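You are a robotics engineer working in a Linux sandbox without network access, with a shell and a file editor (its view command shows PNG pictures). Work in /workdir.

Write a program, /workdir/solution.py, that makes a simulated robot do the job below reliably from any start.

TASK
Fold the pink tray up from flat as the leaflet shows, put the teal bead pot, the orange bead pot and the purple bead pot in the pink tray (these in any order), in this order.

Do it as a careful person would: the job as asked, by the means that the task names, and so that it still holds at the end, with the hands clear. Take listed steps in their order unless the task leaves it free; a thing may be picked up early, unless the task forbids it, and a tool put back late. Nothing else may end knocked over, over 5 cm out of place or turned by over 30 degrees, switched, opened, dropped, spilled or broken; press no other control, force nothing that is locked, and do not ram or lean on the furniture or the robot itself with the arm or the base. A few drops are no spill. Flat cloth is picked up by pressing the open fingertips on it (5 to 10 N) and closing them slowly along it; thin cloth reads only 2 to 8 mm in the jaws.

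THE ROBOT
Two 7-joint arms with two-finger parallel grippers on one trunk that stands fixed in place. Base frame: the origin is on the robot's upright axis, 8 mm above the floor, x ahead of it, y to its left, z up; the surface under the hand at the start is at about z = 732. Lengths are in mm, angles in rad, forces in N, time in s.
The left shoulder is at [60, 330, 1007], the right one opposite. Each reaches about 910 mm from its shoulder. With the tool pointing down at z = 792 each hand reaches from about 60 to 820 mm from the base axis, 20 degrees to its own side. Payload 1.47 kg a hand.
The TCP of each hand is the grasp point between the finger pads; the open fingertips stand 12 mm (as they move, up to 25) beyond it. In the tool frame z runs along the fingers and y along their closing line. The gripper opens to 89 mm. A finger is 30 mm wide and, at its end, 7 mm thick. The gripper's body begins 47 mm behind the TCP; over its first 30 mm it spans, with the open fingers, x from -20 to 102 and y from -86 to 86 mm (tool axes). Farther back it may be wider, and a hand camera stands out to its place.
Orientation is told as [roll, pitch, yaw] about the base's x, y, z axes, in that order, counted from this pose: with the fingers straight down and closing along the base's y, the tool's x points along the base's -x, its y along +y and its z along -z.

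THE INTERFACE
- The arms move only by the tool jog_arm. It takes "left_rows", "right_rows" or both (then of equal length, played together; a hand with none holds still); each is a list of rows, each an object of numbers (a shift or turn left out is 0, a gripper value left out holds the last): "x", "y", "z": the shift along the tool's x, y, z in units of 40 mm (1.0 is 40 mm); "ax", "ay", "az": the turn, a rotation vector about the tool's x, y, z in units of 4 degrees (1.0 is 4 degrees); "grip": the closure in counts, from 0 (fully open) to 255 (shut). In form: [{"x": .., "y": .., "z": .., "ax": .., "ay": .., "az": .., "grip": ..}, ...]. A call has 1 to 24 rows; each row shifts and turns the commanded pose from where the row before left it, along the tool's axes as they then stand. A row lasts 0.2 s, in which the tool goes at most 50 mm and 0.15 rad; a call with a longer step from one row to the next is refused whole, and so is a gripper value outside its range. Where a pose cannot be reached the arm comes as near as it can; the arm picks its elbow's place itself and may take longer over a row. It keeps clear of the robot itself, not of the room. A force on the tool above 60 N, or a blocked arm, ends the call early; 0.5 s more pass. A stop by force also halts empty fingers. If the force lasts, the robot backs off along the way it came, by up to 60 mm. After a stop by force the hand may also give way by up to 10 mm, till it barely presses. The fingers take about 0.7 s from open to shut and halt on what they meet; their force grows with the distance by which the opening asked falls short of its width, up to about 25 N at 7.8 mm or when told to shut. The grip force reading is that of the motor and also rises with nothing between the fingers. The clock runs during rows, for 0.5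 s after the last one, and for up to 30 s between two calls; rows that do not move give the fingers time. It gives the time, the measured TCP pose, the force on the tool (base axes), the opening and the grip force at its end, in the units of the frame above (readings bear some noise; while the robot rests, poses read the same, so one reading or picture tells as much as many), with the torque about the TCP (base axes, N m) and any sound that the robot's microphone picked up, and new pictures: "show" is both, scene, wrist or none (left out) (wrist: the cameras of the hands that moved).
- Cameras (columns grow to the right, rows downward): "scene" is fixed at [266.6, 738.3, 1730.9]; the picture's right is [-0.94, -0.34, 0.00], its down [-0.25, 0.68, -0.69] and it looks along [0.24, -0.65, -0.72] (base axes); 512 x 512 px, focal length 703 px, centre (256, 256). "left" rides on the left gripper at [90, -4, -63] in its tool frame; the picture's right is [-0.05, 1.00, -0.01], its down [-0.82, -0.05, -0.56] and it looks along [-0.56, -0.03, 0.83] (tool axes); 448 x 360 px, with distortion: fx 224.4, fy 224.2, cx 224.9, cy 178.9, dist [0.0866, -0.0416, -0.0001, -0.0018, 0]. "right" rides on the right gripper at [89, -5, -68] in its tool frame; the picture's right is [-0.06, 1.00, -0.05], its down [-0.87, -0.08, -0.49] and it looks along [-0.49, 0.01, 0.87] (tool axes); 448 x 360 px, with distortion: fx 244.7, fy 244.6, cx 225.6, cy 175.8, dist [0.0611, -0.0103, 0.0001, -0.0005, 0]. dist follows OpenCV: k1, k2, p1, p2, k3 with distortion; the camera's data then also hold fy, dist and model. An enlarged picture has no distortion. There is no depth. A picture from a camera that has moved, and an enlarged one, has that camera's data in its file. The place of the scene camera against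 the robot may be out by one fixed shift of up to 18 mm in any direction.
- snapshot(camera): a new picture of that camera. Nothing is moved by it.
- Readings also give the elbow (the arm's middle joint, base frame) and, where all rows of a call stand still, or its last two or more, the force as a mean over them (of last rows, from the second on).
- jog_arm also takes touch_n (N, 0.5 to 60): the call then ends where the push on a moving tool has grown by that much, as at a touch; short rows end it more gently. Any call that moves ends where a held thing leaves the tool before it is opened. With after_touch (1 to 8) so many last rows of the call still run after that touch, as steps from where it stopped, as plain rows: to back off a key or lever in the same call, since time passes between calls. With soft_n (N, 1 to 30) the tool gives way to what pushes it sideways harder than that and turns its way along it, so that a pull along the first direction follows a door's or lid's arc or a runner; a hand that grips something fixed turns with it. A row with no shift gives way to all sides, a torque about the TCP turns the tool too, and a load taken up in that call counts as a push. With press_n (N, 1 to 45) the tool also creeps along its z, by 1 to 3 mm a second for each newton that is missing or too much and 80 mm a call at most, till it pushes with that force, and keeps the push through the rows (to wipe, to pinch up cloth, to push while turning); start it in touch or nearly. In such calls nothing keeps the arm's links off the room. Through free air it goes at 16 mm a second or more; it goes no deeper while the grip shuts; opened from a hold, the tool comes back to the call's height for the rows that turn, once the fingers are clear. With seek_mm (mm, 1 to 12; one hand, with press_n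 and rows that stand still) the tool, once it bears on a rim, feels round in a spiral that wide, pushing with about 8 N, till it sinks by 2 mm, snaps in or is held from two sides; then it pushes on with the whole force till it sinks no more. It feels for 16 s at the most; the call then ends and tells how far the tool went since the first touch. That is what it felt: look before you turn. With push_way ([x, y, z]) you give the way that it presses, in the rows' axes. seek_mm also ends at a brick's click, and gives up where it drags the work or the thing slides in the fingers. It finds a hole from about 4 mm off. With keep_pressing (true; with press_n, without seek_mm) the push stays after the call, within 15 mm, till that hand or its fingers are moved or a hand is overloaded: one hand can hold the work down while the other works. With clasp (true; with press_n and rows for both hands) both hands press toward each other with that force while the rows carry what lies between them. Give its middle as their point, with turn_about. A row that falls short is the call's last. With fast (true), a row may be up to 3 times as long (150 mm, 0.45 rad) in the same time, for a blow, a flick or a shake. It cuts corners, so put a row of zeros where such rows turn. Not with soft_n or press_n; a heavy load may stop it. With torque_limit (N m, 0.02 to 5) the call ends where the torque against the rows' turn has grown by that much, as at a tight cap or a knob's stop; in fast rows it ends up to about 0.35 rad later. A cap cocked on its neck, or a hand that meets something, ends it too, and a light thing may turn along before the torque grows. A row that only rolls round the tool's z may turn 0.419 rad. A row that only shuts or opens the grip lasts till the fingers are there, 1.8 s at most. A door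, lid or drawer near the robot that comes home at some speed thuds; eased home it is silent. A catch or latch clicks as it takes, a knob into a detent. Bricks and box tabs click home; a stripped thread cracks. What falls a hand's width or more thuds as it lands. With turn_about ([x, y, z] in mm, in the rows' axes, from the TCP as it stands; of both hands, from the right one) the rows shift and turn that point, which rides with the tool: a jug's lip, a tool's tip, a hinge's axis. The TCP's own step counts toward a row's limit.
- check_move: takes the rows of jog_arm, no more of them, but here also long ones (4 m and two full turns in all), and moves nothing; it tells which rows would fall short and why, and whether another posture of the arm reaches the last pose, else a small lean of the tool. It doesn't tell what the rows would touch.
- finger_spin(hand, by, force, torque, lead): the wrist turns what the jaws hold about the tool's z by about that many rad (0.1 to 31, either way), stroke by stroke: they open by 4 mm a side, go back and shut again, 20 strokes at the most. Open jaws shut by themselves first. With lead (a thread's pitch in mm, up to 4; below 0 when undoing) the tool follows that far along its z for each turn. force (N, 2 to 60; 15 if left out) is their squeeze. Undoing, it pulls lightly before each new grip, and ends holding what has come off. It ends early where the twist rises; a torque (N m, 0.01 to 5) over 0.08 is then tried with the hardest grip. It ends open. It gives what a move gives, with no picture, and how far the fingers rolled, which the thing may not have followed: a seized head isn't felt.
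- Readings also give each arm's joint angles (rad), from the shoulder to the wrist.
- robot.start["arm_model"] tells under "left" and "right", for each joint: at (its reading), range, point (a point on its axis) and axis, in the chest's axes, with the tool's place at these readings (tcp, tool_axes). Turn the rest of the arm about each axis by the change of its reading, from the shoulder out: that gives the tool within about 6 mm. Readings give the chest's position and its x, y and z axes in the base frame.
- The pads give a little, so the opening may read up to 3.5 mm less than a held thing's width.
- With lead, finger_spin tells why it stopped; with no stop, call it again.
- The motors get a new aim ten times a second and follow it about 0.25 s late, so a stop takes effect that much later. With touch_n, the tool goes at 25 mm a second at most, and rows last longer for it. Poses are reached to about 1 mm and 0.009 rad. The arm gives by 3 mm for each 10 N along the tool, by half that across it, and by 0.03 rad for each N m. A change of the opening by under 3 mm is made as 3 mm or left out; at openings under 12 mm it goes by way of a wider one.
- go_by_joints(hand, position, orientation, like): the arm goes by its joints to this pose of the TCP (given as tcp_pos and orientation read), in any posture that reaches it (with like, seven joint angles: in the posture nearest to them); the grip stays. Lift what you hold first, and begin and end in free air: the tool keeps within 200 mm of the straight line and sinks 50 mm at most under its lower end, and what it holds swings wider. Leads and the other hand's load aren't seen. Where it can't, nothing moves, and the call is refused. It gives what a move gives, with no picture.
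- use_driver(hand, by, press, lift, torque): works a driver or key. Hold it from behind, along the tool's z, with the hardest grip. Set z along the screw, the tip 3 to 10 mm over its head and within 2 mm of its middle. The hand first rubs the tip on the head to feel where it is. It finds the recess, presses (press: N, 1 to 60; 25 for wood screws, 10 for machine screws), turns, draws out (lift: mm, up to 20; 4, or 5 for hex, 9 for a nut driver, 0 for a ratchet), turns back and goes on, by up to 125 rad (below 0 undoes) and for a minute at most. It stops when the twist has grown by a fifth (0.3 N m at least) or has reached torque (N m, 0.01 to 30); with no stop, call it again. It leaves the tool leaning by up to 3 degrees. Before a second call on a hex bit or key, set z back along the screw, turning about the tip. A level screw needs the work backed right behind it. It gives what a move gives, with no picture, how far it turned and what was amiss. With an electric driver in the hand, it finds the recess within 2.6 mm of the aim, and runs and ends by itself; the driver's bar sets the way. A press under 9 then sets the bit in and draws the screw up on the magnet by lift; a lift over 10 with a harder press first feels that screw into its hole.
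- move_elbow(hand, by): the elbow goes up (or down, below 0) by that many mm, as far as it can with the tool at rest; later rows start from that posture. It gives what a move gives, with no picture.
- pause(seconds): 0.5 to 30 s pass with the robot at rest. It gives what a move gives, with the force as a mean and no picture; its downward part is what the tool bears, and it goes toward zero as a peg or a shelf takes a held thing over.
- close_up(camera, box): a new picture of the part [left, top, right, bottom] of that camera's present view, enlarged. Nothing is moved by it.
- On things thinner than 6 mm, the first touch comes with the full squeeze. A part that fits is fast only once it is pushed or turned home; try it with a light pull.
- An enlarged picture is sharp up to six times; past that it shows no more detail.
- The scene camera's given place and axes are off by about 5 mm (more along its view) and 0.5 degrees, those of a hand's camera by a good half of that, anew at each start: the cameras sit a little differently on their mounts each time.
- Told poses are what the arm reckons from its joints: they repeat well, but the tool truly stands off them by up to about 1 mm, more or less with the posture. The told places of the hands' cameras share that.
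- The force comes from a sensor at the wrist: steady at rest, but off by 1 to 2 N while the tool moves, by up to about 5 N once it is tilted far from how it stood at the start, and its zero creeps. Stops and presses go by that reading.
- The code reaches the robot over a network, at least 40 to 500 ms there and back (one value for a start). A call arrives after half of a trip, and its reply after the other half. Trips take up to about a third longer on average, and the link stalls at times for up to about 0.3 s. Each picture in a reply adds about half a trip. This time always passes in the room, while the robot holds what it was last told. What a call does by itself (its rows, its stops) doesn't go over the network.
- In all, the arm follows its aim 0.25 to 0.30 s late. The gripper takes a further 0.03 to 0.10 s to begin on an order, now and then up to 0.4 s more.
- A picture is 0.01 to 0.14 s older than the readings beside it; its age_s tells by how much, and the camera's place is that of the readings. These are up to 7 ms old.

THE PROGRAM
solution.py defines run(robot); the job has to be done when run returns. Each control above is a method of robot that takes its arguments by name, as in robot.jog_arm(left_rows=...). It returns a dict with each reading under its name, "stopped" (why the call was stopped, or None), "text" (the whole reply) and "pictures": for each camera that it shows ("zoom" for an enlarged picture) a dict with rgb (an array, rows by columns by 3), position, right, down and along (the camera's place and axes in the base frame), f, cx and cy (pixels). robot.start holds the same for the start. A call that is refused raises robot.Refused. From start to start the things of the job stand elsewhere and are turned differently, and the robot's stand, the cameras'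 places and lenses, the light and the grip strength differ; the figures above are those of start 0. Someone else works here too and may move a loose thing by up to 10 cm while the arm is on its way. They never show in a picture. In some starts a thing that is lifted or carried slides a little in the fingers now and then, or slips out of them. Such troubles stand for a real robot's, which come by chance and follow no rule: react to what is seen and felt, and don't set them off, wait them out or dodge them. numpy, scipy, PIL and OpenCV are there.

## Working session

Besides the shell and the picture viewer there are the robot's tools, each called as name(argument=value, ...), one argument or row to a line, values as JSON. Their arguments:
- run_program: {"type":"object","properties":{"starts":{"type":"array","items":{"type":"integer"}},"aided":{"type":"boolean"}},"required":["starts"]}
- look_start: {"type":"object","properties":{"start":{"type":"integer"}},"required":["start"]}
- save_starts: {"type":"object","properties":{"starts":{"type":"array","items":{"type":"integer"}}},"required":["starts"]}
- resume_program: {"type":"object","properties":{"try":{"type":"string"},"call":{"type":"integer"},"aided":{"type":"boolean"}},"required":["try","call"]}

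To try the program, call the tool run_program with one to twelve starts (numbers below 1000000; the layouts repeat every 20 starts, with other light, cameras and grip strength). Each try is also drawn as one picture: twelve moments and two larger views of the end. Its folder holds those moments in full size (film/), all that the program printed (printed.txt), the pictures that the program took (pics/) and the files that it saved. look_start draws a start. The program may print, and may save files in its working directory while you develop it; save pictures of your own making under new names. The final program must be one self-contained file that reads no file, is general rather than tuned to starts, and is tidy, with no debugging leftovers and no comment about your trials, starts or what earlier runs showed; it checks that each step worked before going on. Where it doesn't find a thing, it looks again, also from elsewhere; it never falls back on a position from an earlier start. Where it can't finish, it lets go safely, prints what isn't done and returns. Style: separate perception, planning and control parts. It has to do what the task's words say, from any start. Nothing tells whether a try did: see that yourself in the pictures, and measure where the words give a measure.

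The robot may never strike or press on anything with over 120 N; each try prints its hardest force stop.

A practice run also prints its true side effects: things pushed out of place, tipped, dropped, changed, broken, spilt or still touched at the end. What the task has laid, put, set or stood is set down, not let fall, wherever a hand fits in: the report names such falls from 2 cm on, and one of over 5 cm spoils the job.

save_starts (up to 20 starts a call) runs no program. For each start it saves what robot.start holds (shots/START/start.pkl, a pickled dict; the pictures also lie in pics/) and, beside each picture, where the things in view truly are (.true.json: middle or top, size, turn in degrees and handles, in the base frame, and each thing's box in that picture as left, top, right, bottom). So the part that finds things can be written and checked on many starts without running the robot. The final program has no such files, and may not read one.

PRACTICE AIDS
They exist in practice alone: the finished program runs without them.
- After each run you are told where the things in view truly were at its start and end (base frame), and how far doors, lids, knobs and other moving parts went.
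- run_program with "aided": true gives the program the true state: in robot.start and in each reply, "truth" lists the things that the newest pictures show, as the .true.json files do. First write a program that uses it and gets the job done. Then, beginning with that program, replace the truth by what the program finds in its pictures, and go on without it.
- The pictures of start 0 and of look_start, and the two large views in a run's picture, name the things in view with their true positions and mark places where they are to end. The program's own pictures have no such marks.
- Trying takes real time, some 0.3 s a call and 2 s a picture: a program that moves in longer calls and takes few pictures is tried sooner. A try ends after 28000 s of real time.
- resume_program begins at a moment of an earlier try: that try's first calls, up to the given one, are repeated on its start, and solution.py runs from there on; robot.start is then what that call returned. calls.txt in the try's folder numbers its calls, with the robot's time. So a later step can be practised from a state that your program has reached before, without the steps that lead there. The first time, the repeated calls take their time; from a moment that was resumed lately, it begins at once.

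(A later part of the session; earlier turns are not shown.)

View /workdir/runs/094_start1157/film.png

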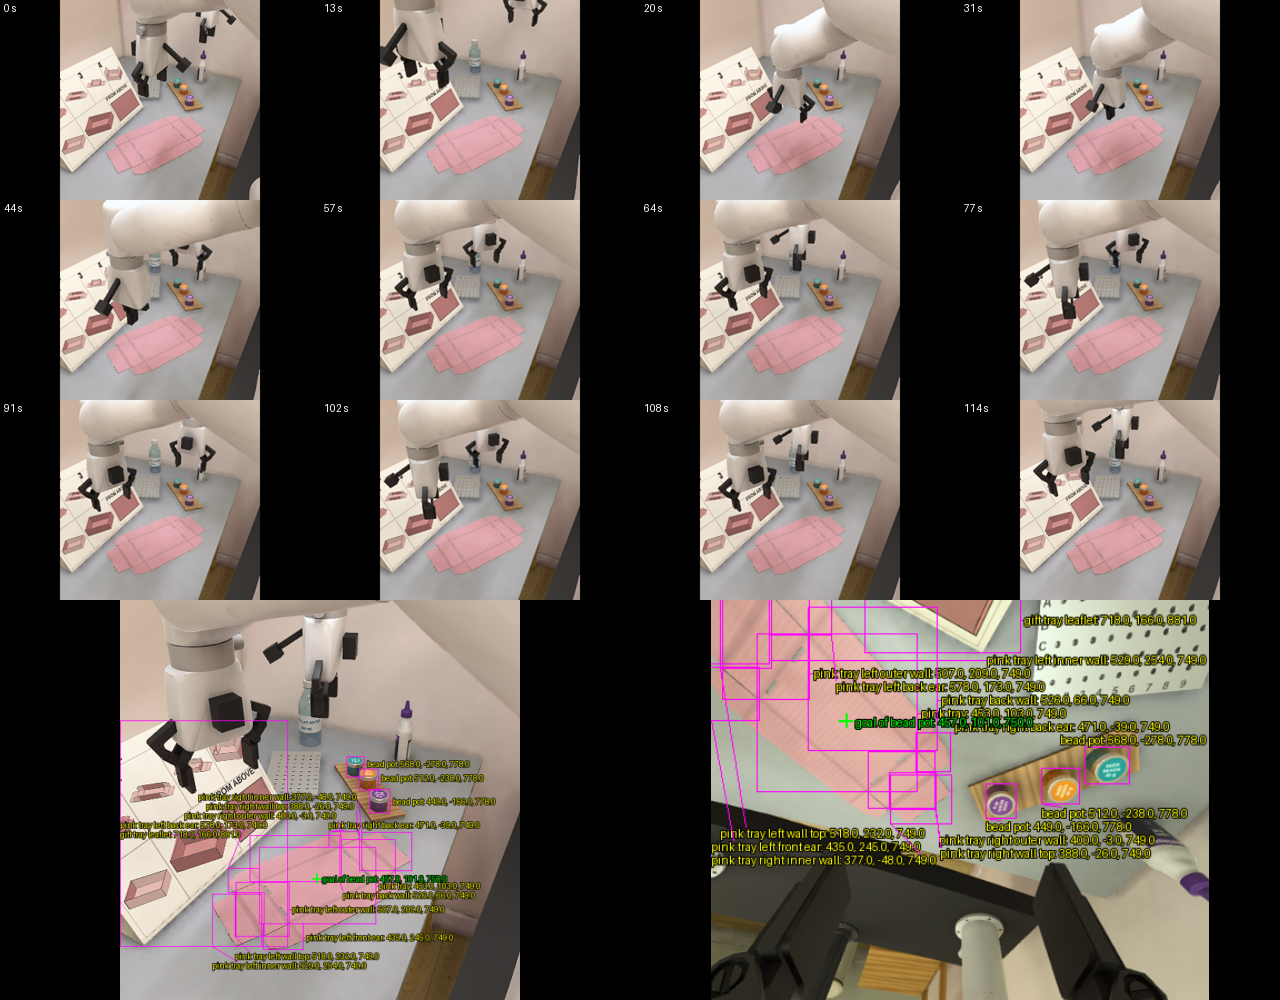

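```bash
cd /workdir && cat src/a_base.py src/b_see.py
```

```text
"""Folds the pink roll-end tray from its flat blank and packs the three bead pots into it.

The file has four parts: shared geometry, perception, planning and control.
Lengths are in mm, angles in degrees and forces in N. The tray's frame has its origin on the
table under the middle of the base, x across the tray (away from the robot) and y along it.
"""
import re
from collections import namedtuple
from contextlib import suppress
from itertools import product

import cv2
import numpy as np
from scipy import ndimage
from scipy.optimize import minimize
from scipy.spatial.transform import Rotation
from scipy.stats import theilslopes

# ======================================================================================
# Geometry
# ======================================================================================

LEFT, RIGHT = 1, -1                  # a hand, and the end of the tray on that hand's side
FAR, NEAR = 1, -1                    # the tray's long walls
HANDS = (RIGHT, LEFT)
WALLS = (NEAR, FAR)
LONG_CREASES = [('wall', wall) for wall in WALLS]
NAME = {LEFT: 'left', RIGHT: 'right'}

CARD = 1.5                           # thickness of the card
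WALL_X, END_Y, EAR_Y = 58.5, 96.0, 93.5      # where the creases round the base lie
WALL, RIM, INNER = 46.0, 5.0, 44.0   # long and outer walls, top of an end, inner wall
FLAP = WALL + RIM + INNER            # an end flap when it is straight
EAR = [(0, 1.5), (48, 1.5), (54, 6), (54, 29), (30, 42.5), (0, 44.5)]     # an ear's outline

BOARD = 12.0                         # thickness of the board under the pots
POT_HEIGHT, POT_RADIUS = 35.0, 22.0
POT_SPACING = 54.0                   # from pot to pot in the tray
COLOURS = ('teal', 'orange', 'purple')

SHOULDER = np.array([60.0, 330.0, 1007.0])   # the left one; the right is its mirror image
OPEN = 88.9                          # widest opening of a gripper
FINGER_HALF = 15.0                   # half the width of a finger

Pose = namedtuple('Pose', 'p R width', defaults=[None])


def vec(*values):
    return np.array(values, float)


def sin(angle):
    return np.sin(np.radians(angle))


def cos(angle):
    return np.cos(np.radians(angle))


def rot_x(angle):
    return np.array([[1, 0, 0], [0, cos(angle), -sin(angle)], [0, sin(angle), cos(angle)]])


def rot_y(angle):
    return np.array([[cos(angle), 0, sin(angle)], [0, 1, 0], [-sin(angle), 0, cos(angle)]])


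def rot_z(angle):
    return np.array([[cos(angle), -sin(angle), 0], [sin(angle), cos(angle), 0], [0, 0, 1]])


def bearing_of(way):
    return np.degrees(np.arctan2(way[1], way[0]))


def wrap(angle, period=360.0):
    return (angle + period / 2) % period - period / 2


class Frame(namedtuple('Frame', 'x y z yaw')):
    """An upright frame in the robot's base frame."""

    @property
    def origin(self):
        return vec(self.x, self.y, self.z)

    def to_base(self, points):
        return np.asarray(points, float) @ rot_z(self.yaw).T + self.origin

    def from_base(self, points):
        return (np.asarray(points, float) - self.origin) @ rot_z(self.yaw)

    def shifted(self, x, y):
        return Frame(*self.to_base((x, y, 0)), self.yaw)

    def turned(self, angle):
        return self._replace(yaw=self.yaw + angle)

    def gap(self, other):
        """How far the ends of the tray would lie apart in the two frames."""
        turn = np.radians(wrap(self.yaw - other.yaw, 180))
        return np.hypot(self.x - other.x, self.y - other.y) + END_Y * abs(turn)


class Failure(Exception):
    """A step did not work."""


# ======================================================================================
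# Perception
# ======================================================================================

class View:
    """A picture from a hand camera, with its camera model and its colour classes."""

    def __init__(self, picture, mount):
        self.picture = picture
        self.mount = mount           # shift and turn of the camera on its bracket; shared per hand
        self.rgb = cv2.GaussianBlur(np.asarray(picture['rgb'], np.float32), (0, 0), 0.7) + 4
        self.height, self.width = self.rgb.shape[:2]
        self._classify()

    def _classify(self):
        red, green, blue = np.moveaxis(self.rgb, 2, 0)
        redness, blueness = np.log(red / green), np.log(blue / green)
        burnt = red > 253            # overexposed, so redder than it reads
        grey = (green > 70) & ~burnt & (np.abs(redness) < 0.14) & (np.abs(blueness) < 0.2)
        if grey.any():               # colours count from the table's, which takes out the cast
            redness -= np.median(redness[grey])
            blueness -= np.median(blueness[grey])
        self.table_level = np.median(green[grey]) if grey.any() else 150.0
        self.redness, self.blueness = redness, blueness
        self.dark = self.rgb.max(axis=2) < 0.45 * self.table_level
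        reddish = np.where(burnt, (redness > 0.06) & (green < 248), (redness > 0.11) & (blueness < 0.6 * redness))
        self.pink = ~self.dark & reddish & (blueness > -0.35 * redness)
        self.neutral = ~self.dark & ~self.pink & (np.hypot(redness, blueness) < 0.11)
        self.wood = ~self.dark & (burnt | (redness > 0.05)) & (blueness < -0.2)
        self.vote = np.where(self.pink, 1, np.where(self.dark | burnt & self.neutral, 0, -1)).astype(np.float32)

    def contrast(self):
        """How fast the brightness changes at each pixel."""
        return ndimage.gaussian_gradient_magnitude(np.log(self.rgb.sum(axis=2)), 1.0)

    def placement(self):
        """The camera's position, and its axes as rows."""
        axes = np.array([self.picture[key] for key in ('right', 'down', 'along')], float)
        position = np.array(self.picture['position'], float) + self.mount[:3] @ axes
        return position, cv2.Rodrigues(np.radians(self.mount[3:]))[0] @ axes

    def project(self, points):
        """Pixels of base-frame points; those far outside the view stay outside the picture."""
        position, axes = self.placement()
        local = (np.asarray(points, float) - position) @ axes.T
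        depth = np.maximum(local[..., 2], 1e-3)
        x, y = np.clip(local[..., 0] / depth, -8, 8), np.clip(local[..., 1] / depth, -8, 8)
        k1, k2, p1, p2, k3 = self.picture.get('dist', (0, 0, 0, 0, 0))
        r2 = np.minimum(x * x + y * y, 2.0)
        radial = 1 + r2 * (k1 + r2 * (k2 + r2 * k3))
        u = x * radial + 2 * p1 * x * y + p2 * (r2 + 2 * x * x)
        v = y * radial + p1 * (r2 + 2 * y * y) + 2 * p2 * x * y
        f = self.picture['f']
        return np.stack([self.picture['cx'] + f * u, self.picture['cy'] + self.picture.get('fy', f) * v], -1) - 0.5

    def contains(self, pixels, margin=0):
        return np.all((pixels >= margin) & (pixels <= vec(self.width, self.height) - 1 - margin), axis=-1)

    def sample(self, image, pixels, outside=0.0):
        coordinates = [pixels[..., 1], pixels[..., 0]]
        return ndimage.map_coordinates(np.asarray(image, np.float32), coordinates, order=1, cval=outside)


class Tray:
    """The tray's frame and the angles of its creases (0 is flat, 90 is folded).

    Creases are named ('wall', wall), ('ear', wall, end), ('outer', end) and ('roll', end), which
    stands for each of the two along the top of an end. 'page' is how far the base is turned up
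    while the far wall lies on the table.
    """

    def __init__(self, frame, angles=None):
        self.frame = frame
        self.angles = dict(angles or {})

    def __getitem__(self, crease):
        return self.angles.get(crease, 0.0)

    def changed(self, angles=None, frame=None):
        return Tray(frame or self.frame, {**self.angles, **(angles or {})})

    def panels(self):
        """The corners of each panel's middle plane, in the base frame."""
        def panel(origin, u, v, corners):
            return origin + np.array(corners, float) @ np.array([u, v])

        def strip(root, tip, length):
            return [(-root, 0), (root, 0), (tip, length), (-tip, length)]

        across, along = vec(1, 0, 0), vec(0, 1, 0)
        found = {'base': panel(vec(0, -END_Y, 0), across, along, strip(WALL_X, WALL_X, 2 * END_Y))}
        for wall in WALLS:
            angle = self['wall', wall] + (self['page'] if wall == FAR else 0)
            up, inward = vec(wall * cos(angle), 0, sin(angle)), vec(-wall * sin(angle), 0, cos(angle))
            found['wall', wall] = panel(vec(wall * WALL_X, 0, 0), along, up, strip(EAR_Y, EAR_Y, WALL))
            for end in HANDS:
                angle = self['ear', wall, end]
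                found['ear', wall, end] = panel(
                    vec(wall * WALL_X, end * EAR_Y, 0), end * cos(angle) * along + sin(angle) * inward, up, EAR)
        for end in HANDS:
            origin, angle = vec(0, end * END_Y, 0), self['outer', end]
            for name, shape in (('outer', (59, 59, WALL)), ('rim', (56, 56, RIM)), ('inner', (56, 53.5, INNER))):
                way = vec(0, end * cos(angle), sin(angle))
                found[name, end] = panel(origin, across, way, strip(*shape))
                origin, angle = origin + shape[2] * way, angle + self['roll', end]
        spine = vec(WALL_X, 0, 0)
        return {name: self.frame.to_base((corners - spine) @ rot_y(self['page']).T + spine + vec(0, 0, CARD / 2))
                for name, corners in found.items()}

    def edges(self, eye):
        """Both ends of every edge of the faces that are turned to the eye."""
        starts, ends = [], []
        for corners in self.panels().values():
            normal = np.cross(corners[1] - corners[0], corners[2] - corners[1])
            normal *= np.sign(normal @ (eye - corners[0])) / np.linalg.norm(normal)
            face = corners + normal * CARD / 2
            starts.append(face)
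            ends.append(np.roll(face, -1, axis=0))
        return np.vstack(starts), np.vstack(ends)

    def silhouette(self, view):
        mask = np.zeros((view.height, view.width), np.uint8)
        steps = np.linspace(0, 1, 4, endpoint=False)[None, :, None]
        for corners in self.panels().values():
            outline = corners[:, None] + steps * (np.roll(corners, -1, axis=0) - corners)[:, None]
            cv2.fillPoly(mask, [np.round(view.project(outline.reshape(-1, 3)) * 8).astype(np.int32)], 1, shift=3)
        return mask

    def _votes(self, views):
        return np.concatenate([view.vote[self.silhouette(view) > 0] for view in views])

    def cover(self, views):
        """The pink pixels in the silhouette, less those of other colours."""
        return self._votes(views).sum()

    def agreement(self, views):
        """The share of the visible silhouette that is pink."""
        votes = self._votes(views)
        return (votes > 0).sum() / max((votes != 0).sum(), 500)


def search_tray(tray, views, reach, turn):
    """The place, on a coarse grid round the tray's, where most of its panels cover pink."""
    points = []
    for corners in tray.panels().values():
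        middle, sides = corners.mean(axis=0), (corners + np.roll(corners, 1, axis=0)) / 2
        points += [middle[None], middle + 0.85 * (corners - middle), middle + 0.85 * (sides - middle)]
    points = tray.frame.from_base(np.vstack(points))
    steps = np.arange(-reach, reach + 1, 6.0)
    shifts = np.array([(x, y, 0) for x in steps for y in steps])
    best = (-np.inf, None)
    for yaw in tray.frame.yaw + np.arange(-turn, turn + 1, 3.0):
        placed = tray.frame._replace(yaw=yaw).to_base(points) + shifts[:, None]
        score = sum(view.sample(view.vote, view.project(placed)).sum(axis=1) for view in views)
        if score.max() > best[0]:
            best = (score.max(), Frame(*(tray.frame.origin + shifts[score.argmax()]), wrap(yaw, 180)))
    return tray.changed(frame=best[1])


def match_outline(tray, view, reach):
    """Pairs points on the model's outline with the nearest pink-to-ground step in the picture.

    Gives each point's edge and share along it, and the pixel found with the outline's normal.
    """
    starts, ends = tray.edges(view.placement()[0])
    counts = (np.linalg.norm(ends - starts, axis=1) / 6).astype(int)
    edge = np.repeat(np.arange(len(counts)), counts)
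    share = np.concatenate([(np.arange(n) + 1) / (n + 1) for n in counts])[:, None]
    way = (ends - starts)[edge]
    pixel = view.project(starts[edge] + share * way)
    tangent = view.project(starts[edge] + (share + 0.01) * way) - pixel
    normal = tangent[:, ::-1] * vec(1, -1) / (np.linalg.norm(tangent, axis=1, keepdims=True) + 1e-9)
    mask = tray.silhouette(view)
    ahead, behind = (view.sample(mask, pixel + side * 4 * normal) > 0.5 for side in (1, -1))
    normal[ahead] *= -1
    offsets = np.arange(-reach - 1, reach + 1.1, 0.25)
    profile = view.sample(view.redness, pixel[:, None] + offsets[:, None] * normal[:, None])
    drop = -ndimage.gaussian_filter1d(profile, 3, axis=1, order=1, mode='nearest')
    peak = np.argmax(drop * (1 - 0.3 * np.abs(offsets) / reach), axis=1)
    found = pixel + (offsets[peak, None] - 0.25) * normal          # the brighter pink bleeds outward
    keep = ((ahead != behind) & view.contains(pixel, reach + 2) & (np.abs(offsets[peak]) < reach)
            & (view.sample(view.pink, found - 3 * normal) > 0.5)
            & (view.sample(view.neutral, found + 4 * normal) > 0.5))
    return edge[keep], share[keep], found[keep], normal[keep]


def fit_tray(tray, views, creases=(), height=False, mounts=()):
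    """Fits the tray's place and the named creases to its outline in the views.

    The table's height and the cameras' mounts (changed in place) can be fitted along with them.
    """
    spread = np.r_[30, 30, 15 if height else 1e-3, 10, [25] * len(creases), ([2, 2, 6] + [0.3] * 3) * len(mounts)]
    prior = np.r_[tray.frame, [tray[crease] for crease in creases], np.zeros(6 * len(mounts))]
    values = np.concatenate([prior[:4 + len(creases)], *mounts])

    def build(values):
        for mount, fitted in zip(mounts, values[4 + len(creases):].reshape(-1, 6)):
            mount[:] = fitted
        return tray.changed(dict(zip(creases, values[4:])), Frame(*values[:4]))

    def misfit(values):
        model, parts = build(values), []
        for view, (edge, share, found, normal) in zip(views, matches):
            starts, ends = model.edges(view.placement()[0])
            pixel = view.project(starts[edge] + share * (ends - starts)[edge])
            parts.append(np.sum((pixel - found) * normal, axis=1))
        return np.concatenate(parts)

    for reach in (14, 10, 7, 5, 3, 3):
        matches = [match_outline(build(values), view, reach) for view in views]
        error = misfit(values)
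        slope = np.array([(misfit(values + step) - error) * 1e3 for step in np.diag(spread * 1e-3)]).T
        step = np.zeros(len(values))
        for scale in (reach, reach / 2, reach / 4):      # reweighted, so that stray matches drop out
            weight = 0.3 / (1 + ((error + slope @ step) / scale) ** 2)
            step = -np.linalg.solve(slope.T * weight @ slope + np.eye(len(values)),
                                    slope.T * weight @ error + (values - prior) / spread)
        values = values + step * spread
    return build(values)


def table_grid(x_range, y_range, z, cell):
    x, y = np.meshgrid(np.arange(*x_range, cell), np.arange(*y_range, cell), indexing='ij')
    return np.stack([x, y, np.full(x.shape, z)], -1)


def find_blank(views, table_z):
    """The flat blank, searched for all over the table; None if it isn't in the views."""
    grid = table_grid((150, 900), (-450, 650), table_z, 5.0)
    votes = sum(view.sample(view.vote, view.project(grid)) for view in views)
    density = ndimage.gaussian_filter(votes, 10)
    x, y, _ = grid[np.unravel_index(density.argmax(), density.shape)]
    tray = search_tray(Tray(Frame(x, y, table_z, 0.0)), views, 84, 90)
    tray = fit_tray(fit_tray(tray, views, height=True), views, height=True)
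    return tray if tray.agreement(views) > 0.75 else None


def search_angle(tray, views, crease):
    """The angle of a crease at which the tray covers the most pink; in doubt, the one it has."""
    def score(angle):
        return tray.changed({crease: angle}).cover(views) - 1.5 * abs(angle - tray[crease])
    return tray.changed({crease: max([tray[crease], *range(0, 91, 6)], key=score)})


def track_tray(tray, views, creases=()):
    """The tray as the views show it, starting from how it stood last; None if it isn't there."""
    def fit(guess):
        guess = fit_tray(guess, views)
        for crease in creases:
            guess = search_angle(guess, views, crease)
        return fit_tray(guess, views, creases)

    found = fit(tray)
    if found.agreement(views) < 0.96 or found.frame.gap(tray.frame) > 10:
        searched = fit(search_tray(tray, views, 120, 45))
        if searched.agreement(views) > found.agreement(views) + 0.01 and searched.cover(views) > found.cover(views):
            found = searched
    return found if found.agreement(views) > 0.7 else None



def find_overhang(view, frame, end):
    """How far card stands out beyond an end of the tray, in a view from above that end."""
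    grid = table_grid((-40, 41), (END_Y + 2, END_Y + 80), 30, 2.0) * (1, end, 1)
    votes = view.sample(view.vote, view.project(frame.to_base(grid)))
    return 2.0 * np.sum(votes.sum(axis=0) > 5)
```

```bash
cd /workdir && cat src/f_arms.py; sed -n 1,300p src/g_job.py
```

```text
# ======================================================================================
# Control
# ======================================================================================

class Arms:
    """Moves the hands along poses in the base frame and keeps the newest readings."""
    OUT_OF_REACH = 'out of reach'

    def __init__(self, robot):
        self.robot = robot
        self.reading = robot.start
        self.aim = {hand: self.pose(hand) for hand in HANDS}
        self.models = {hand: ArmModel(robot.start, hand) for hand in HANDS}
        self.mounts = {hand: np.zeros(6) for hand in HANDS}
        self.clicks = 0              # how many the microphone has picked up

    def pose(self, hand):
        axes = Rotation.from_euler('xyz', self.reading[NAME[hand] + '_orientation']).as_matrix() @ upright(180)
        return Pose(vec(*self.reading[NAME[hand] + '_tcp_pos']), axes)

    def width(self, hand):
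        return self.reading[NAME[hand] + '_grip_width']

    def view(self, hand):
        self._note(self.robot.snapshot(camera=NAME[hand]))
        return View(self.reading['pictures'][NAME[hand]], self.mounts[hand])

    def _note(self, reply):
        self.reading = {**self.reading, **reply}
        self.clicks += ' '.join(re.findall(r'heard:.*', reply['text'])).count('click')

    def _rows(self, hand, poses):
        rows, last = [], self.aim[hand]
        for pose in poses:
            shift = last.R.T @ (pose.p - last.p) / 40
            turn = np.degrees(Rotation.from_matrix(last.R.T @ pose.R).as_rotvec()) / 4
            row = dict(zip(('x', 'y', 'z', 'ax', 'ay', 'az'), np.r_[shift, turn].tolist()))
            if pose.width is not None:
                row['grip'] = int(round(255 * (1 - pose.width / OPEN)))
            rows.append(row)
            last = pose
        return rows

    def _play(self, steps, **options):
        """Sends one row for each pose, and tells why the arms stopped, if they did."""
        interruptions = 0
        while any(steps.values()):
            rows = {NAME[hand] + '_rows': self._rows(hand, poses[:24]) for hand, poses in steps.items()}
            self._note(self.robot.jog_arm(**rows, **options))
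            stop = self.reading['stopped'] or (self.OUT_OF_REACH if self.OUT_OF_REACH in self.reading['text'] else None)
            for hand, poses in steps.items():
                self.aim[hand] = self.pose(hand) if stop else poses[:24][-1]
            if not stop:
                steps = {hand: poses[24:] for hand, poses in steps.items()}
            elif 'left the tool' in stop and interruptions < 12:     # card that springs off a finger reads so
                interruptions += 1
                row = int(re.search(r'row (\d+)', stop).group(1)) if 'row ' in stop else 24
                row = min(row, *map(len, steps.values()))
                steps = self._steps({hand: poses[row - 1:] for hand, poses in steps.items()}, 40)
            else:
                return stop
        return None

    def _steps(self, paths, step):
        steps, last = {hand: [] for hand in paths}, dict(self.aim)
        for goals in zip(*paths.values()):
            segments = {hand: Segment(hand, last[hand], goal) for hand, goal in zip(paths, goals)}
            count = max(segment.rows_needed(step) for segment in segments.values())
            for hand, segment in segments.items():
                steps[hand] += [segment.at((index + 1) / count) for index in range(count)]
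                last[hand] = segment.end
        return steps

    def reach(self, paths, step=35.0):
        """Goes through the poses of each hand's path together, at most step in a row, as far as the arms reach."""
        stop = self._play(self._steps(paths, step))
        if stop not in (None, self.OUT_OF_REACH):
            raise Failure(f'a move {stop}')

    def move(self, paths, step=35.0):
        """The same, but the hands have to arrive, except for what the arms give under a load."""
        self.reach(paths, step)
        for hand, path in paths.items():
            if not (close(self.aim[hand], path[-1], 8) and close(self.pose(hand), path[-1], 20)):
                raise Failure(f'the {NAME[hand]} hand fell short of its goal')

    def swing(self, hand, goal):
        """Through free air by the joints, which also sets the elbow upright again."""
        orientation = Rotation.from_matrix(goal.R @ upright(180).T).as_euler('xyz')
        angles = self.models[hand].refine(posture(hand, goal), goal)
        try:
            self._note(self.robot.go_by_joints(hand=NAME[hand], position=goal.p.tolist(),
                                               orientation=orientation.tolist(), like=angles.tolist()))
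        except self.robot.Refused:
            self.reach({hand: [goal]})
        self.aim[hand] = self.pose(hand)

    def travel(self, goals, floor):
        """From free air to the goals, or as near as the arms come, crossing no lower than the height floor."""
        starts = {hand: self.pose(hand) for hand in goals}
        self.aim.update(starts)
        crossing = [hand for hand, goal in goals.items() if not close(goal, starts[hand], 20)]
        self.reach({hand: [raised(starts[hand], max(floor - starts[hand].p[2], 0))] for hand in crossing})
        for hand in sorted(crossing, key=lambda hand: hand * (starts[hand].p[1] - goals[hand].p[1])):
            self.swing(hand, raised(goals[hand], max(floor - goals[hand].p[2], 0)))
        self.reach({hand: [goal] for hand, goal in goals.items()})
        self.aim.update({hand: self.pose(hand) for hand in goals})

    def grip(self, hand, width):
        self._play({hand: [self.aim[hand]._replace(width=width)]})
        return self.width(hand)

    def lower(self, hand, depth, force=3.0):
        """Lowers the hand gently, and tells whether it met something on the way."""
        steps = self._steps({hand: [raised(self.aim[hand], -depth)._replace(width=None)]}, 2 * force / 3)
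        return self._play(steps, touch_n=force) not in (None, self.OUT_OF_REACH)

    def press(self, hand, force):
        """Leaves the hand pressing down."""
        pose = self.aim[hand]._replace(width=None)
        self._play({hand: [pose] * 6}, press_n=force, keep_pressing=True, push_way=(-pose.R[2]).tolist())

    def ease_off(self, hand):
        """Lifts a pressing hand off its work."""
        self.aim[hand] = self.pose(hand)
        self._play(self._steps({hand: [raised(self.aim[hand], 24)]}, 4))
        self.aim[hand] = self.pose(hand)

    def go_home(self):
        """Lifts both hands over everything on the table and takes them home."""
        self.travel(HOME, HOME[LEFT].p[2])


class Job:
    """The steps of the job, each of which checks that it worked."""
    TABLE_GUESS = 735.0              # only starts the search; the table's height is then felt
    HOLD_ANGLE = 86.0

    def __init__(self, robot):
        self.arms = Arms(robot)
        self.tray = self.table = self.board = self.views = None
        self.holds = {}              # the grip of each hand that holds a long wall
        self.lids = {}               # where the pots that are still to be packed were last seen
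        self.packed = {}             # where the others stand, in the tray's frame
        self.taken_at = None         # where the right hand took the pot that it is carrying

    # ---- looking ----

    def travel(self, goals):
        self.arms.travel(goals, self.tray.frame.z + 150)

    def observe(self, hands, creases=()):
        """Updates the tray from what these hands see; if need be they look again from higher up."""
        for height in (None, 200, 280):
            if height:
                self.travel({hand: lookout(self.tray.frame, hand, height) for hand in hands})
            self.views = [self.arms.view(hand) for hand in hands]
            tray = track_tray(self.tray, self.views, creases)
            if tray:
                self.tray = tray
                return
        raise Failure('the tray is not to be seen')

    def look(self, hands, creases=()):
        self.travel({hand: lookout(self.tray.frame, hand) for hand in hands})
        self.observe(hands, creases)

    def approach(self, poses_for):
        """Brings the hands to their poses at the tray, following it if it is moved meanwhile."""
        for tolerance in (8, 8, 10, 14, 20, 30):
            frame = self.tray.frame
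            goals = poses_for(frame)
            self.travel(goals)
            self.observe(list(goals))
            if frame.gap(self.tray.frame) < tolerance:
                self.travel(poses_for(self.tray.frame))
                return self.tray.frame
        raise Failure('the tray does not stay in one place')

    def expect(self, angles):
        self.tray = self.tray.changed(angles)

    def feel_level(self, hand, pose, depth, force=3.0):
        """Lowers the hand from the pose onto what is under it, and tells how far down that was."""
        self.arms.move({hand: [pose]}, step=15)
        if not self.arms.lower(hand, depth, force):
            raise Failure(f'the {NAME[hand]} hand felt nothing under it')
        return pose.p[2] - self.arms.pose(hand).p[2]

    def find_work(self):
        """Finds the blank and feels the table's height through it."""
        self.arms.go_home()
        for shift in ((0, 0, 0), (100, 60, -40), (-80, -60, 0)):
            self.arms.move({hand: [HOME[hand]._replace(p=HOME[hand].p + shift)] for hand in HANDS})
            self.tray = find_blank([self.arms.view(hand) for hand in HANDS], self.TABLE_GUESS)
            if self.tray:
                break
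        else:
            raise Failure('the flat tray is not to be seen')
        frame = self.approach(lambda frame: {LEFT: base_pose(frame, 130)})
        drop = self.feel_level(LEFT, base_pose(frame, 25), 56)
        self.tray = self.tray.changed(frame=frame._replace(z=frame.z + 25 - drop - CARD))
        self.survey()

    def survey(self):
        """Calibrates the cameras on the blank, and maps the table round it."""
        for _ in range(3):
            views = []
            for swing in (90, 35, -20):
                self.travel(survey_poses(self.tray.frame, swing))
                views += [self.arms.view(hand) for hand in HANDS]
            first, last = (track_tray(self.tray, pair) for pair in (views[:2], views[-2:]))
            self.tray = last or self.tray
            if first and last and first.frame.gap(last.frame) < 12:
                break
        else:
            raise Failure('the flat tray could not be measured')
        self.tray = fit_tray(self.tray, views, mounts=list(self.arms.mounts.values()))
        self.table = TableMap(self.tray, views)
        self.board = find_board(self.table, views, self.tray.frame.z)

    # ---- making room ----

    def slide_blank(self, plan):
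        """Slides the blank by two opposite notches; plan gives their diagonal and the way from a frame."""
        def hover(frame):
            diagonal = plan(frame)[0]
            return {hand: notch_pose(frame, hand, diagonal, 70, 5) for hand in HANDS}

        start = self.approach(hover)
        diagonal, frames = plan(start)
        level = {hand: 6 - self.feel_level(hand, notch_pose(start, hand, diagonal, 6, 5), 14) - 1 for hand in HANDS}
        way = [start] + [Frame(*values) for leg in zip([start] + frames, frames) for values in np.linspace(*leg, 9)[1:]]
        self.arms.move({hand: [notch_pose(frame, hand, diagonal, level[hand]) for frame in way]
                        for hand in HANDS}, step=8)
        self.arms.move({hand: [notch_pose(way[-1], hand, diagonal, level[hand] + lift, 5) for lift in (0, 8, 60)]
                        for hand in HANDS})
        self.tray = self.tray.changed(frame=way[-1])
        self.look(HANDS)

    def sight_board(self):
        views = self.views_round(self.board.middle, wide=True)
        self.board = find_board(self.table, views, self.tray.frame.z) or self.board

    def free_blank(self):
        """Draws the blank out from under the board, and pushes the board back if it came along."""
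        def plan(frame):
            clear = pull_from_under(self.board, frame) or frame
            return plan_slide(self.table, frame, clear)[0], [clear]

        home = board_end(self.board, self.tray.frame)
        self.slide_blank(plan)
        for _ in range(3):
            self.travel({LEFT: watch_pose(self.tray.frame)})
            self.sight_board()
            end = board_end(self.board, self.tray.frame)
            if home.from_base(end.origin)[0] > -8:
                return
            self.travel({LEFT: base_pose(self.tray.frame, 60), RIGHT: board_pusher(end, 12, 70)})
            self.feel_level(LEFT, base_pose(self.tray.frame, 8), 16)
            self.arms.press(LEFT, 12)
            self.arms.move({RIGHT: [board_pusher(end, 12, 5)]}, step=15)
            self.arms.move({RIGHT: [board_pusher(home, 0, 5), board_pusher(home, 6, 5)]}, step=5)
            self.arms.ease_off(LEFT)
            self.look(HANDS)
        raise Failure('the board could not be pushed back to its place')

    def place_blank(self):
        """Brings the blank to where there is room to fold it."""
        goal = choose_workplace(self.table, self.tray.frame)
        for _ in range(6):
            if pull_from_under(self.board, self.tray.frame):
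                self.free_blank()
            elif self.tray.frame.gap(goal) > 14:
                self.slide_blank(lambda frame: plan_slide(self.table, frame, goal))
            else:
                return
        raise Failure('the flat tray could not be slid to a free place')

    # ---- long walls ----

    def turn_page(self):
        """Creases the far wall a little, which leaves the near wall in the air."""
        start = self.tray.frame
        peel = Peel(self.approach(lambda frame: {LEFT: Peel(frame).pin(50), RIGHT: Peel(frame).first(50, -8)}))
        if start.gap(peel.frame) > 14:
            return
        self.feel_level(LEFT, peel.pin(9), 16)
        self.arms.press(LEFT, 4)
        level = 6 - self.feel_level(RIGHT, peel.first(6, -8), 14)
        peel = Peel(peel.frame._replace(z=peel.frame.z + level))
        self.arms.move({RIGHT: peel.butt()}, step=2)
        self.arms.move({RIGHT: peel.walk()}, step=2)
        self.arms.press(LEFT, 15)
        self.arms.move({RIGHT: peel.turn()}, step=12)
        self.tray = self.tray.changed({'page': 30, ('wall', FAR): 0}, self.tray.frame.shifted(Peel.SHOVE, 0))
        self.travel({RIGHT: lookout(self.tray.frame, RIGHT, 200)})
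        self.observe([RIGHT], ['page'])

    def grip_wall(self, hand, grip, path):
        """Follows the path onto the hand's wall and shuts on it; tells whether card is in the jaws."""
        self.travel({hand: path[0]})
        self.arms.move({hand: path[1:]}, step=12)
        if 0.8 < self.arms.grip(hand, 0) < 5:
            self.holds[hand] = grip
            return True
        self.arms.grip(hand, path[0].width)
        self.arms.move({hand: path[::-1]})
        return False

    def let_go(self, hand):
        if self.holds.pop(hand, None):
            self.arms.grip(hand, 34)
            self.arms.reach({hand: [backed(self.arms.aim[hand], 60)]}, step=20)
            self.expect({('wall', hand): 72})
            self.travel({hand: lookout(self.tray.frame, hand)})

    def still_holds(self, hand):
        if self.arms.width(hand) < 0.8:
            self.let_go(hand)
        return hand in self.holds

    def crease_wall(self, hand, start, top):
        grip = self.holds[hand]
        self.arms.move({hand: grip.swing(start, top)})
        self.arms.move({hand: grip.swing(top, self.HOLD_ANGLE)})
        self.expect({('wall', hand): self.HOLD_ANGLE})

    def take_wall(self, hand, tilt):
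        """Takes the tray by this hand's wall; then the other hand lets go. Gives the wall's angle."""
        def grip(frame):
            return WallGrip(frame, hand, tilt, 90 * hand)

        def path(frame):
            return grip(frame).approach(self.tray['wall', hand], steepness, 30)

        steepness = 60 if hand == LEFT else 80
        for _ in range(3):
            self.look([hand], LONG_CREASES)
            frame = self.tray.frame if self.holds else self.approach(lambda frame: {hand: path(frame)[0]})
            if self.grip_wall(hand, grip(frame), path(frame)):
                self.expect({('wall', hand): max(self.tray['wall', hand], steepness)})
                self.let_go(-hand)
                return self.tray['wall', hand]
        raise Failure(f'the {NAME[hand]} hand could not grip a long wall')

    def start_long_creases(self):
        """Bends both long walls up a little, and tells whether the right hand then holds the near one."""
        self.place_blank()
        self.turn_page()
        page, grip = self.tray['page'], WallGrip(self.tray.frame, RIGHT, 0, 90)
        gripped = page > 18 and self.grip_wall(RIGHT, grip, grip.approach(page, 50, 44, page))
        self.arms.ease_off(LEFT)
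        self.travel({LEFT: lookout(self.tray.frame, LEFT)})
        self.expect({'page': 0, ('wall', FAR): page})
        if gripped:
            self.arms.move({RIGHT: [grip.at(90 - 40 * share, page=page * share) for share in (0.66, 0.33, 0)]}, step=10)
            self.tray = self.tray.changed(frame=draw_back(self.table, self.tray.frame))
            grip.frame = self.tray.frame
            self.arms.move({RIGHT: [grip.at(90)]}, step=8)
            self.crease_wall(RIGHT, 90, 105)
        return self.still_holds(RIGHT)

    def fold_long_walls(self):
        if not any(self.start_long_creases() for _ in range(5)):
            raise Failure('the edge of the flat tray could not be lifted')
        slack = [LEFT, RIGHT]
        for top in (136, 141, 144):
            for hand in slack:
                self.crease_wall(hand, self.take_wall(hand, 22), top)
            self.let_go(slack[-1])
            self.look(HANDS, LONG_CREASES)
            slack = [hand for hand in (LEFT, RIGHT) if self.tray['wall', hand] < 62]
            if not slack:
                return
        raise Failure('a long wall does not stay up')

    # ---- ears and ends ----

    def hold(self, hand):
        if not self.still_holds(hand):
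            angle = self.take_wall(hand, 6)
            self.arms.move({hand: self.holds[hand].swing(angle, self.HOLD_ANGLE)})
            self.expect({('wall', hand): self.HOLD_ANGLE})

    def fold_ears(self, end):
        ears = [('ear', wall, end) for wall in WALLS]
        for _ in range(4):
            self.hold(-end)
            self.look([end], [('wall', end), *ears])
            open_ears = [ear for ear in ears if self.tray[ear] < 40]
            if not open_ears:
                return
            for ear in open_ears:
                path = ear_path(self.tray, *ear[1:], 158)
                self.arms.move({end: [raised(path[0], 50)]})
                self.arms.move({end: path + path[:-9:-1] + [raised(path[-8], 50)]}, step=15)
                self.expect({ear: 83})
        raise Failure(f'an ear at the {NAME[end]} end does not stay folded')

    def raise_end(self, end):
        for _ in range(4):
            self.hold(-end)
            self.look([end], [('outer', end)])
            if self.tray['outer', end] > 28:
                return
            fold, grip = EndFold(self.tray.frame, end), self.holds[-end]
            self.travel({end: fold.reach_under()[0]})
            tipping = [grip.tipped(self.HOLD_ANGLE, pitch) for pitch in fold.PITCHES]
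            self.arms.move({-end: tipping})
            self.arms.move({end: fold.reach_under()[1:]}, step=8)
            self.arms.move({-end: tipping[::-1], end: fold.prop()}, step=4)
            self.arms.move({end: fold.stand_up()}, step=8)
            self.expect({('outer', end): 42})
        raise Failure(f'the {NAME[end]} end could not be raised')

    def square_walls(self):
        """The left hand draws the far wall up by its ear, and then holds the tray down by both left ears.

        The walls stay a little short of upright, or the ends would not pass between them.
        """
        for _ in range(3):
            self.hold(RIGHT)
            self.look([LEFT], LONG_CREASES)
            frame, angles = self.tray.frame, np.linspace(self.tray['wall', FAR], self.HOLD_ANGLE, 6)
            self.travel({LEFT: ear_clamp(frame, angles[0], 45)})
            level = 8 - self.feel_level(LEFT, ear_clamp(frame, angles[0], 8), 16, 2)
            self.arms.move({LEFT: [ear_clamp(frame, angle, level - 1.5) for angle in angles]}, step=2)
            self.arms.move({LEFT: [ear_clamp(frame, angles[-1], level - 3.5)]}, step=1)
            self.let_go(RIGHT)
            self.expect(dict.fromkeys(LONG_CREASES, self.HOLD_ANGLE))
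            self.observe([RIGHT], LONG_CREASES)
```

```bash
cd /workdir && sed -n 300,570p src/g_job.py
```

```text
            self.observe([RIGHT], LONG_CREASES)
            if min(self.tray[crease] for crease in LONG_CREASES) > 78:
                return
            self.arms.ease_off(LEFT)
        raise Failure('the long walls could not be held square')

    def bend_rim(self, end, fold):
        """Bends the end's top creases. While the left hand only rests on the ears, it bears down for the push."""
        if end == RIGHT:
            firm = bear_down(self.tray.frame, self.arms.aim[LEFT])
            self.arms.move({LEFT: firm}, step=2)
            self.arms.move({end: fold.push_rim()}, step=4)
            self.arms.move({LEFT: firm[::-1]}, step=3)
        else:
            self.arms.move({end: fold.push_rim()}, step=4)
        self.arms.move({end: fold.press_rim()}, step=4)

    def roll_down(self, end, path):
        """Rolls the inner wall down; a finger that wedges on it goes half the way back and starts anew."""
        for _ in range(4):
            self.arms.reach({end: path}, step=4)
            if self.arms.width(end) < path[-1].width + 8:
                return
            path = path[-6:]
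        raise Failure(f'the inner wall of the {NAME[end]} end does not go down')

    def squeeze_end(self, end, fold):
        """Squeezes the rolled end at its foot, which brings its tabs over their slots."""
        self.arms.move({end: [fold.astride(5.7, 12, 0)]}, step=2)
        for _ in range(3):
            self.arms.grip(end, 18)
            self.arms.move({end: [fold.astride(7, 5, 18)]}, step=3)
            self.arms.move({end: [fold.astride(inset, 5, 0) for inset in (6, 4.5, 3, 3)]})
            if self.arms.grip(end, 0) < 7.5:
                break
        self.arms.move({end: [fold.astride(3, 0, 0)]}, step=2)      # so the opening pads drag the tabs down
        self.arms.grip(end, 18)

    def roll_end(self, end, sprung):
        """Rolls the end over its ears and squeezes it shut; gives how far it then stands out."""
        if not sprung:
            self.expect({('outer', end): 35, ('roll', end): 0})
            self.look([end], [('outer', end)])
        fold = EndFold(self.tray.frame, end)
        path = fold.gather() if sprung else fold.push_upright(self.tray['outer', end])
        self.travel({end: path[0]})
        self.arms.move({end: path[1:]}, step=9)
        if not sprung:
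            self.bend_rim(end, fold)
        self.roll_down(end, fold.roll()[2:] if sprung else fold.roll())
        self.squeeze_end(end, fold)
        self.arms.grip(end, OPEN)
        self.expect({('outer', end): 90, ('roll', end): 90, **{('ear', wall, end): 90 for wall in WALLS}})
        self.arms.move({end: [fold.astride(RIM, 75, width) for width in (OPEN, 0, 0, 0)]}, step=20)
        return find_overhang(self.arms.view(end), self.tray.frame, end)

    def press_tabs_home(self, end):
        """Presses on the top of the end, ever harder, and tells whether both tabs clicked."""
        self.feel_level(end, EndFold(self.tray.frame, end).astride(RIM, 56, 0), 14)
        for force in (6, 9, 12, 15, 19, 24, 30, 37, 45):
            self.arms.press(end, force)
            if self.arms.clicks >= 2:
                break
        self.arms.ease_off(end)
        return self.arms.clicks >= 2

    def close_end(self, end):
        overhang, self.arms.clicks = FLAP, 0
        for _ in range(4):
            overhang = self.roll_end(end, sprung=overhang < 55)
            if overhang < 10 and self.press_tabs_home(end):
                return
        raise Failure(f'the tabs of the {NAME[end]} end do not click home')

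    def close_ends(self):
        self.square_walls()
        self.close_end(RIGHT)
        fold = EndFold(self.tray.frame, RIGHT)
        self.arms.move({RIGHT: [fold.astride(RIM / 2, height, 30) for height in (85, 15)]}, step=10)
        if self.arms.grip(RIGHT, 0) < 4:
            raise Failure('the right hand could not grip the locked end')
        self.arms.ease_off(LEFT)
        self.close_end(LEFT)
        nearer, grip = filling_place(self.tray.frame), self.arms.aim[RIGHT]
        self.arms.move({RIGHT: [grip._replace(p=grip.p + nearer.origin - self.tray.frame.origin)]}, step=8)
        self.tray = self.tray.changed(frame=nearer)
        self.arms.grip(RIGHT, 45)
        self.check_ends()

    def check_ends(self):
        self.look(HANDS, [('outer', end) for end in HANDS])
        if min(self.tray['outer', end] for end in HANDS) < 80:
            raise Failure('an end sprang open again')

    # ---- pots ----

    def views_from(self, poses):
        views = []
        for pose in poses:
            self.travel({RIGHT: pose})
            views.append(self.arms.view(RIGHT))
        return views

    def views_round(self, spot, wide):
        return self.views_from(pot_lookouts(vec(*spot[:2], self.tray.frame.z + BOARD + POT_HEIGHT), wide))

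    def sight_pots(self, colours, near, reach, views=None):
        """Notes the lids of those pots that are within reach of near."""
        table_z, views = self.tray.frame.z, views or self.views_round(near, wide=reach > 150)
        for colour in colours:
            lid = find_lid(colour, views, near, reach, (table_z + 30, table_z + 54))
            if lid is None:
                self.lids.pop(colour, None)
            else:
                self.lids[colour] = lid

    def search_pots(self):
        """Looks over the table till it is known where each pot is."""
        for near in pot_search_places(self.board, self.tray.frame):
            missing = [colour for colour in COLOURS if colour not in {**self.lids, **self.packed}]
            if missing:
                self.sight_pots(missing, near, 260)

    def standing_pots(self):
        return [*self.lids.values(), *map(self.tray.frame.to_base, self.packed.values())]

    def pick_pot(self, colour):
        """Takes the pot from above, and tells whether it is in the jaws."""
        self.sight_pots([colour], self.lids[colour], 130)
        for _ in range(3):
            if colour not in self.lids:
                return False
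            lid = self.lids.pop(colour)
            heading = pot_heading(lid, self.standing_pots(), self.tray.frame)
            self.arms.move({RIGHT: [pot_pose(lid, heading, height, 68) for height in (45, 20)]})
            seen = find_lid(colour, [self.arms.view(RIGHT)], lid, 130, (lid[2], lid[2]))
            if seen is not None and np.linalg.norm(seen - lid) < 5:
                break
            self.sight_pots([colour], lid, 130)
        else:
            return False
        blocked = self.arms.lower(RIGHT, 44, 6)
        return not blocked and self.arms.grip(RIGHT, 0) > POT_RADIUS

    def holds_pot(self):
        return self.arms.width(RIGHT) > POT_RADIUS

    def set_pot_down(self, colour):
        """Carries the pot to a free place in the tray and stands it there, unless it slips out on the way."""
        blocked = []
        for _ in range(5):
            frame, start = self.tray.frame, self.arms.aim[RIGHT]._replace(width=None)
            lid = free_place(frame, self.standing_pots() + blocked)
            above = pot_pose(lid, 90 + frame.yaw, 40)
            self.arms.move({RIGHT: [raised(start, above.p[2] - start.p[2]), above]}, step=25)
            seen = track_tray(self.tray, [self.arms.view(hand) for hand in HANDS])
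            if seen and frame.gap(seen.frame) > 12:
                self.tray = seen
                continue
            landed = self.holds_pot() and self.arms.lower(RIGHT, 72)
            if not self.holds_pot():
                return
            if landed and above.p[2] - self.arms.pose(RIGHT).p[2] > 40:
                self.arms.grip(RIGHT, self.arms.width(RIGHT) + 16)
                self.packed[colour] = frame.from_base(lid)
                return
            blocked.append(lid)
        raise Failure(f'the {colour} pot does not come down on the floor of the tray')

    def shift_pot(self, path):
        """Takes a pot at the path's first pose, and puts it down under the last."""
        self.travel({RIGHT: raised(path[0], 55)._replace(width=64)})
        if not self.arms.lower(RIGHT, 55, 6) and self.arms.grip(RIGHT, 0) > POT_RADIUS:
            self.arms.reach({RIGHT: path[1:]}, step=15)
            if self.holds_pot():
                self.arms.lower(RIGHT, 70)
            self.arms.grip(RIGHT, 64)
        self.arms.reach({RIGHT: [raised(self.arms.aim[RIGHT], 70)]}, step=15)

    def examine_pot(self, colour):
        """How the pot stands or lies, seen from high up and then from close by; None if it isn't found."""
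        def sight(near, height, reach):
            spot = vec(*near[:2], self.tray.frame.z)
            return find_pot(colour, self.views_from(pot_circuit(spot, height)), self.table, self.board, spot, reach)

        for along in (-180, -340, 0):
            glimpse = sight(self.tray.frame.to_base((0, along, 0)), 280, 300)
            pot = glimpse and sight(glimpse.middle, 125, 70)
            if pot:
                return pot
        return None

    def stand_pot(self, colour):
        """Looks for a pot that got away, and stands it on its foot if it has fallen over."""
        frame = self.tray.frame
        berth = righting_place(self.table, frame)
        for _ in range(9):
            pot = self.examine_pot(colour)
            if not pot or pot.axis[2] > 0.5:
                return
            ready = np.linalg.norm((pot.middle - berth)[:2]) < 25 and abs(bearing_of(pot.axis)) < 25
            self.shift_pot(tipping_path(pot) if ready else laying_path(pot, berth, self.standing_pots(), frame))
        raise Failure(f'the {colour} pot fell over and could not be stood up again')

    def check_pots(self):
        """Looks into the tray; a pot that is not seen standing in it counts as unpacked again."""
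        self.check_ends()
        self.sight_pots(COLOURS, self.tray.frame.origin, 150, self.views)
        inside = [colour for colour, lid in self.lids.items() if in_tray(self.tray.frame, lid)]
        self.packed = {colour: self.tray.frame.from_base(self.lids.pop(colour)) for colour in inside}

    def pack_pot(self, colour):
        if self.pick_pot(colour):
            self.taken_at = self.arms.pose(RIGHT)
            self.set_pot_down(colour)
            self.taken_at = None
        self.lids.pop(colour, None)
        self.arms.reach({RIGHT: [raised(self.arms.aim[RIGHT], 70)]}, step=20)

    def pack_pots(self):
        missing = COLOURS
        for _ in range(9):
            self.travel({LEFT: watch_pose(self.tray.frame)})
            self.search_pots()
            colour = max(self.lids, key=lambda colour: self.lids[colour][1], default=missing[0])
            if colour in self.lids:
                self.pack_pot(colour)
            if colour not in self.packed:
                self.stand_pot(colour)
            if len(self.packed) == len(COLOURS):
                self.check_pots()
            missing = [colour for colour in COLOURS if colour not in self.packed]
            if not missing:
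                return
        raise Failure('not standing in the tray: ' + ', '.join(f'the {colour} pot' for colour in missing))

    # ---- the whole job ----

    def steps(self):
        return [('find the flat tray', self.find_work),
                ('fold up the long walls', self.fold_long_walls),
                ('fold in the left ears', lambda: self.fold_ears(LEFT)),
                ('fold in the right ears', lambda: self.fold_ears(RIGHT)),
                ('raise the right end', lambda: self.raise_end(RIGHT)),
                ('raise the left end', lambda: self.raise_end(LEFT)),
                ('roll the ends over and lock them', self.close_ends),
                ('put the pots in', self.pack_pots)]

    def withdraw(self):
        """Puts back a pot that is still held, lets go of the card, and lifts both hands away."""
        self.arms.aim = {hand: self.arms.pose(hand) for hand in HANDS}
        if self.taken_at and self.holds_pot():
            self.travel({RIGHT: raised(self.taken_at, 45)})
            self.arms.lower(RIGHT, 55)
        for hand in HANDS:
            self.arms.grip(hand, min(self.arms.width(hand) + 25, OPEN))
        self.arms.reach({hand: [backed(self.arms.aim[hand], 50)] for hand in HANDS})


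def run(robot):
    job = Job(robot)
    steps = job.steps()
    try:
        while steps:
            steps[0][1]()
            steps.pop(0)
        print('The tray is folded and the three pots are in it.')
    except (Failure, robot.Refused) as problem:
        print(f'Stopped: {problem}. Not done: ' + '; '.join(name for name, _ in steps) + '.')
        with suppress(Failure, robot.Refused):
            job.withdraw()
```

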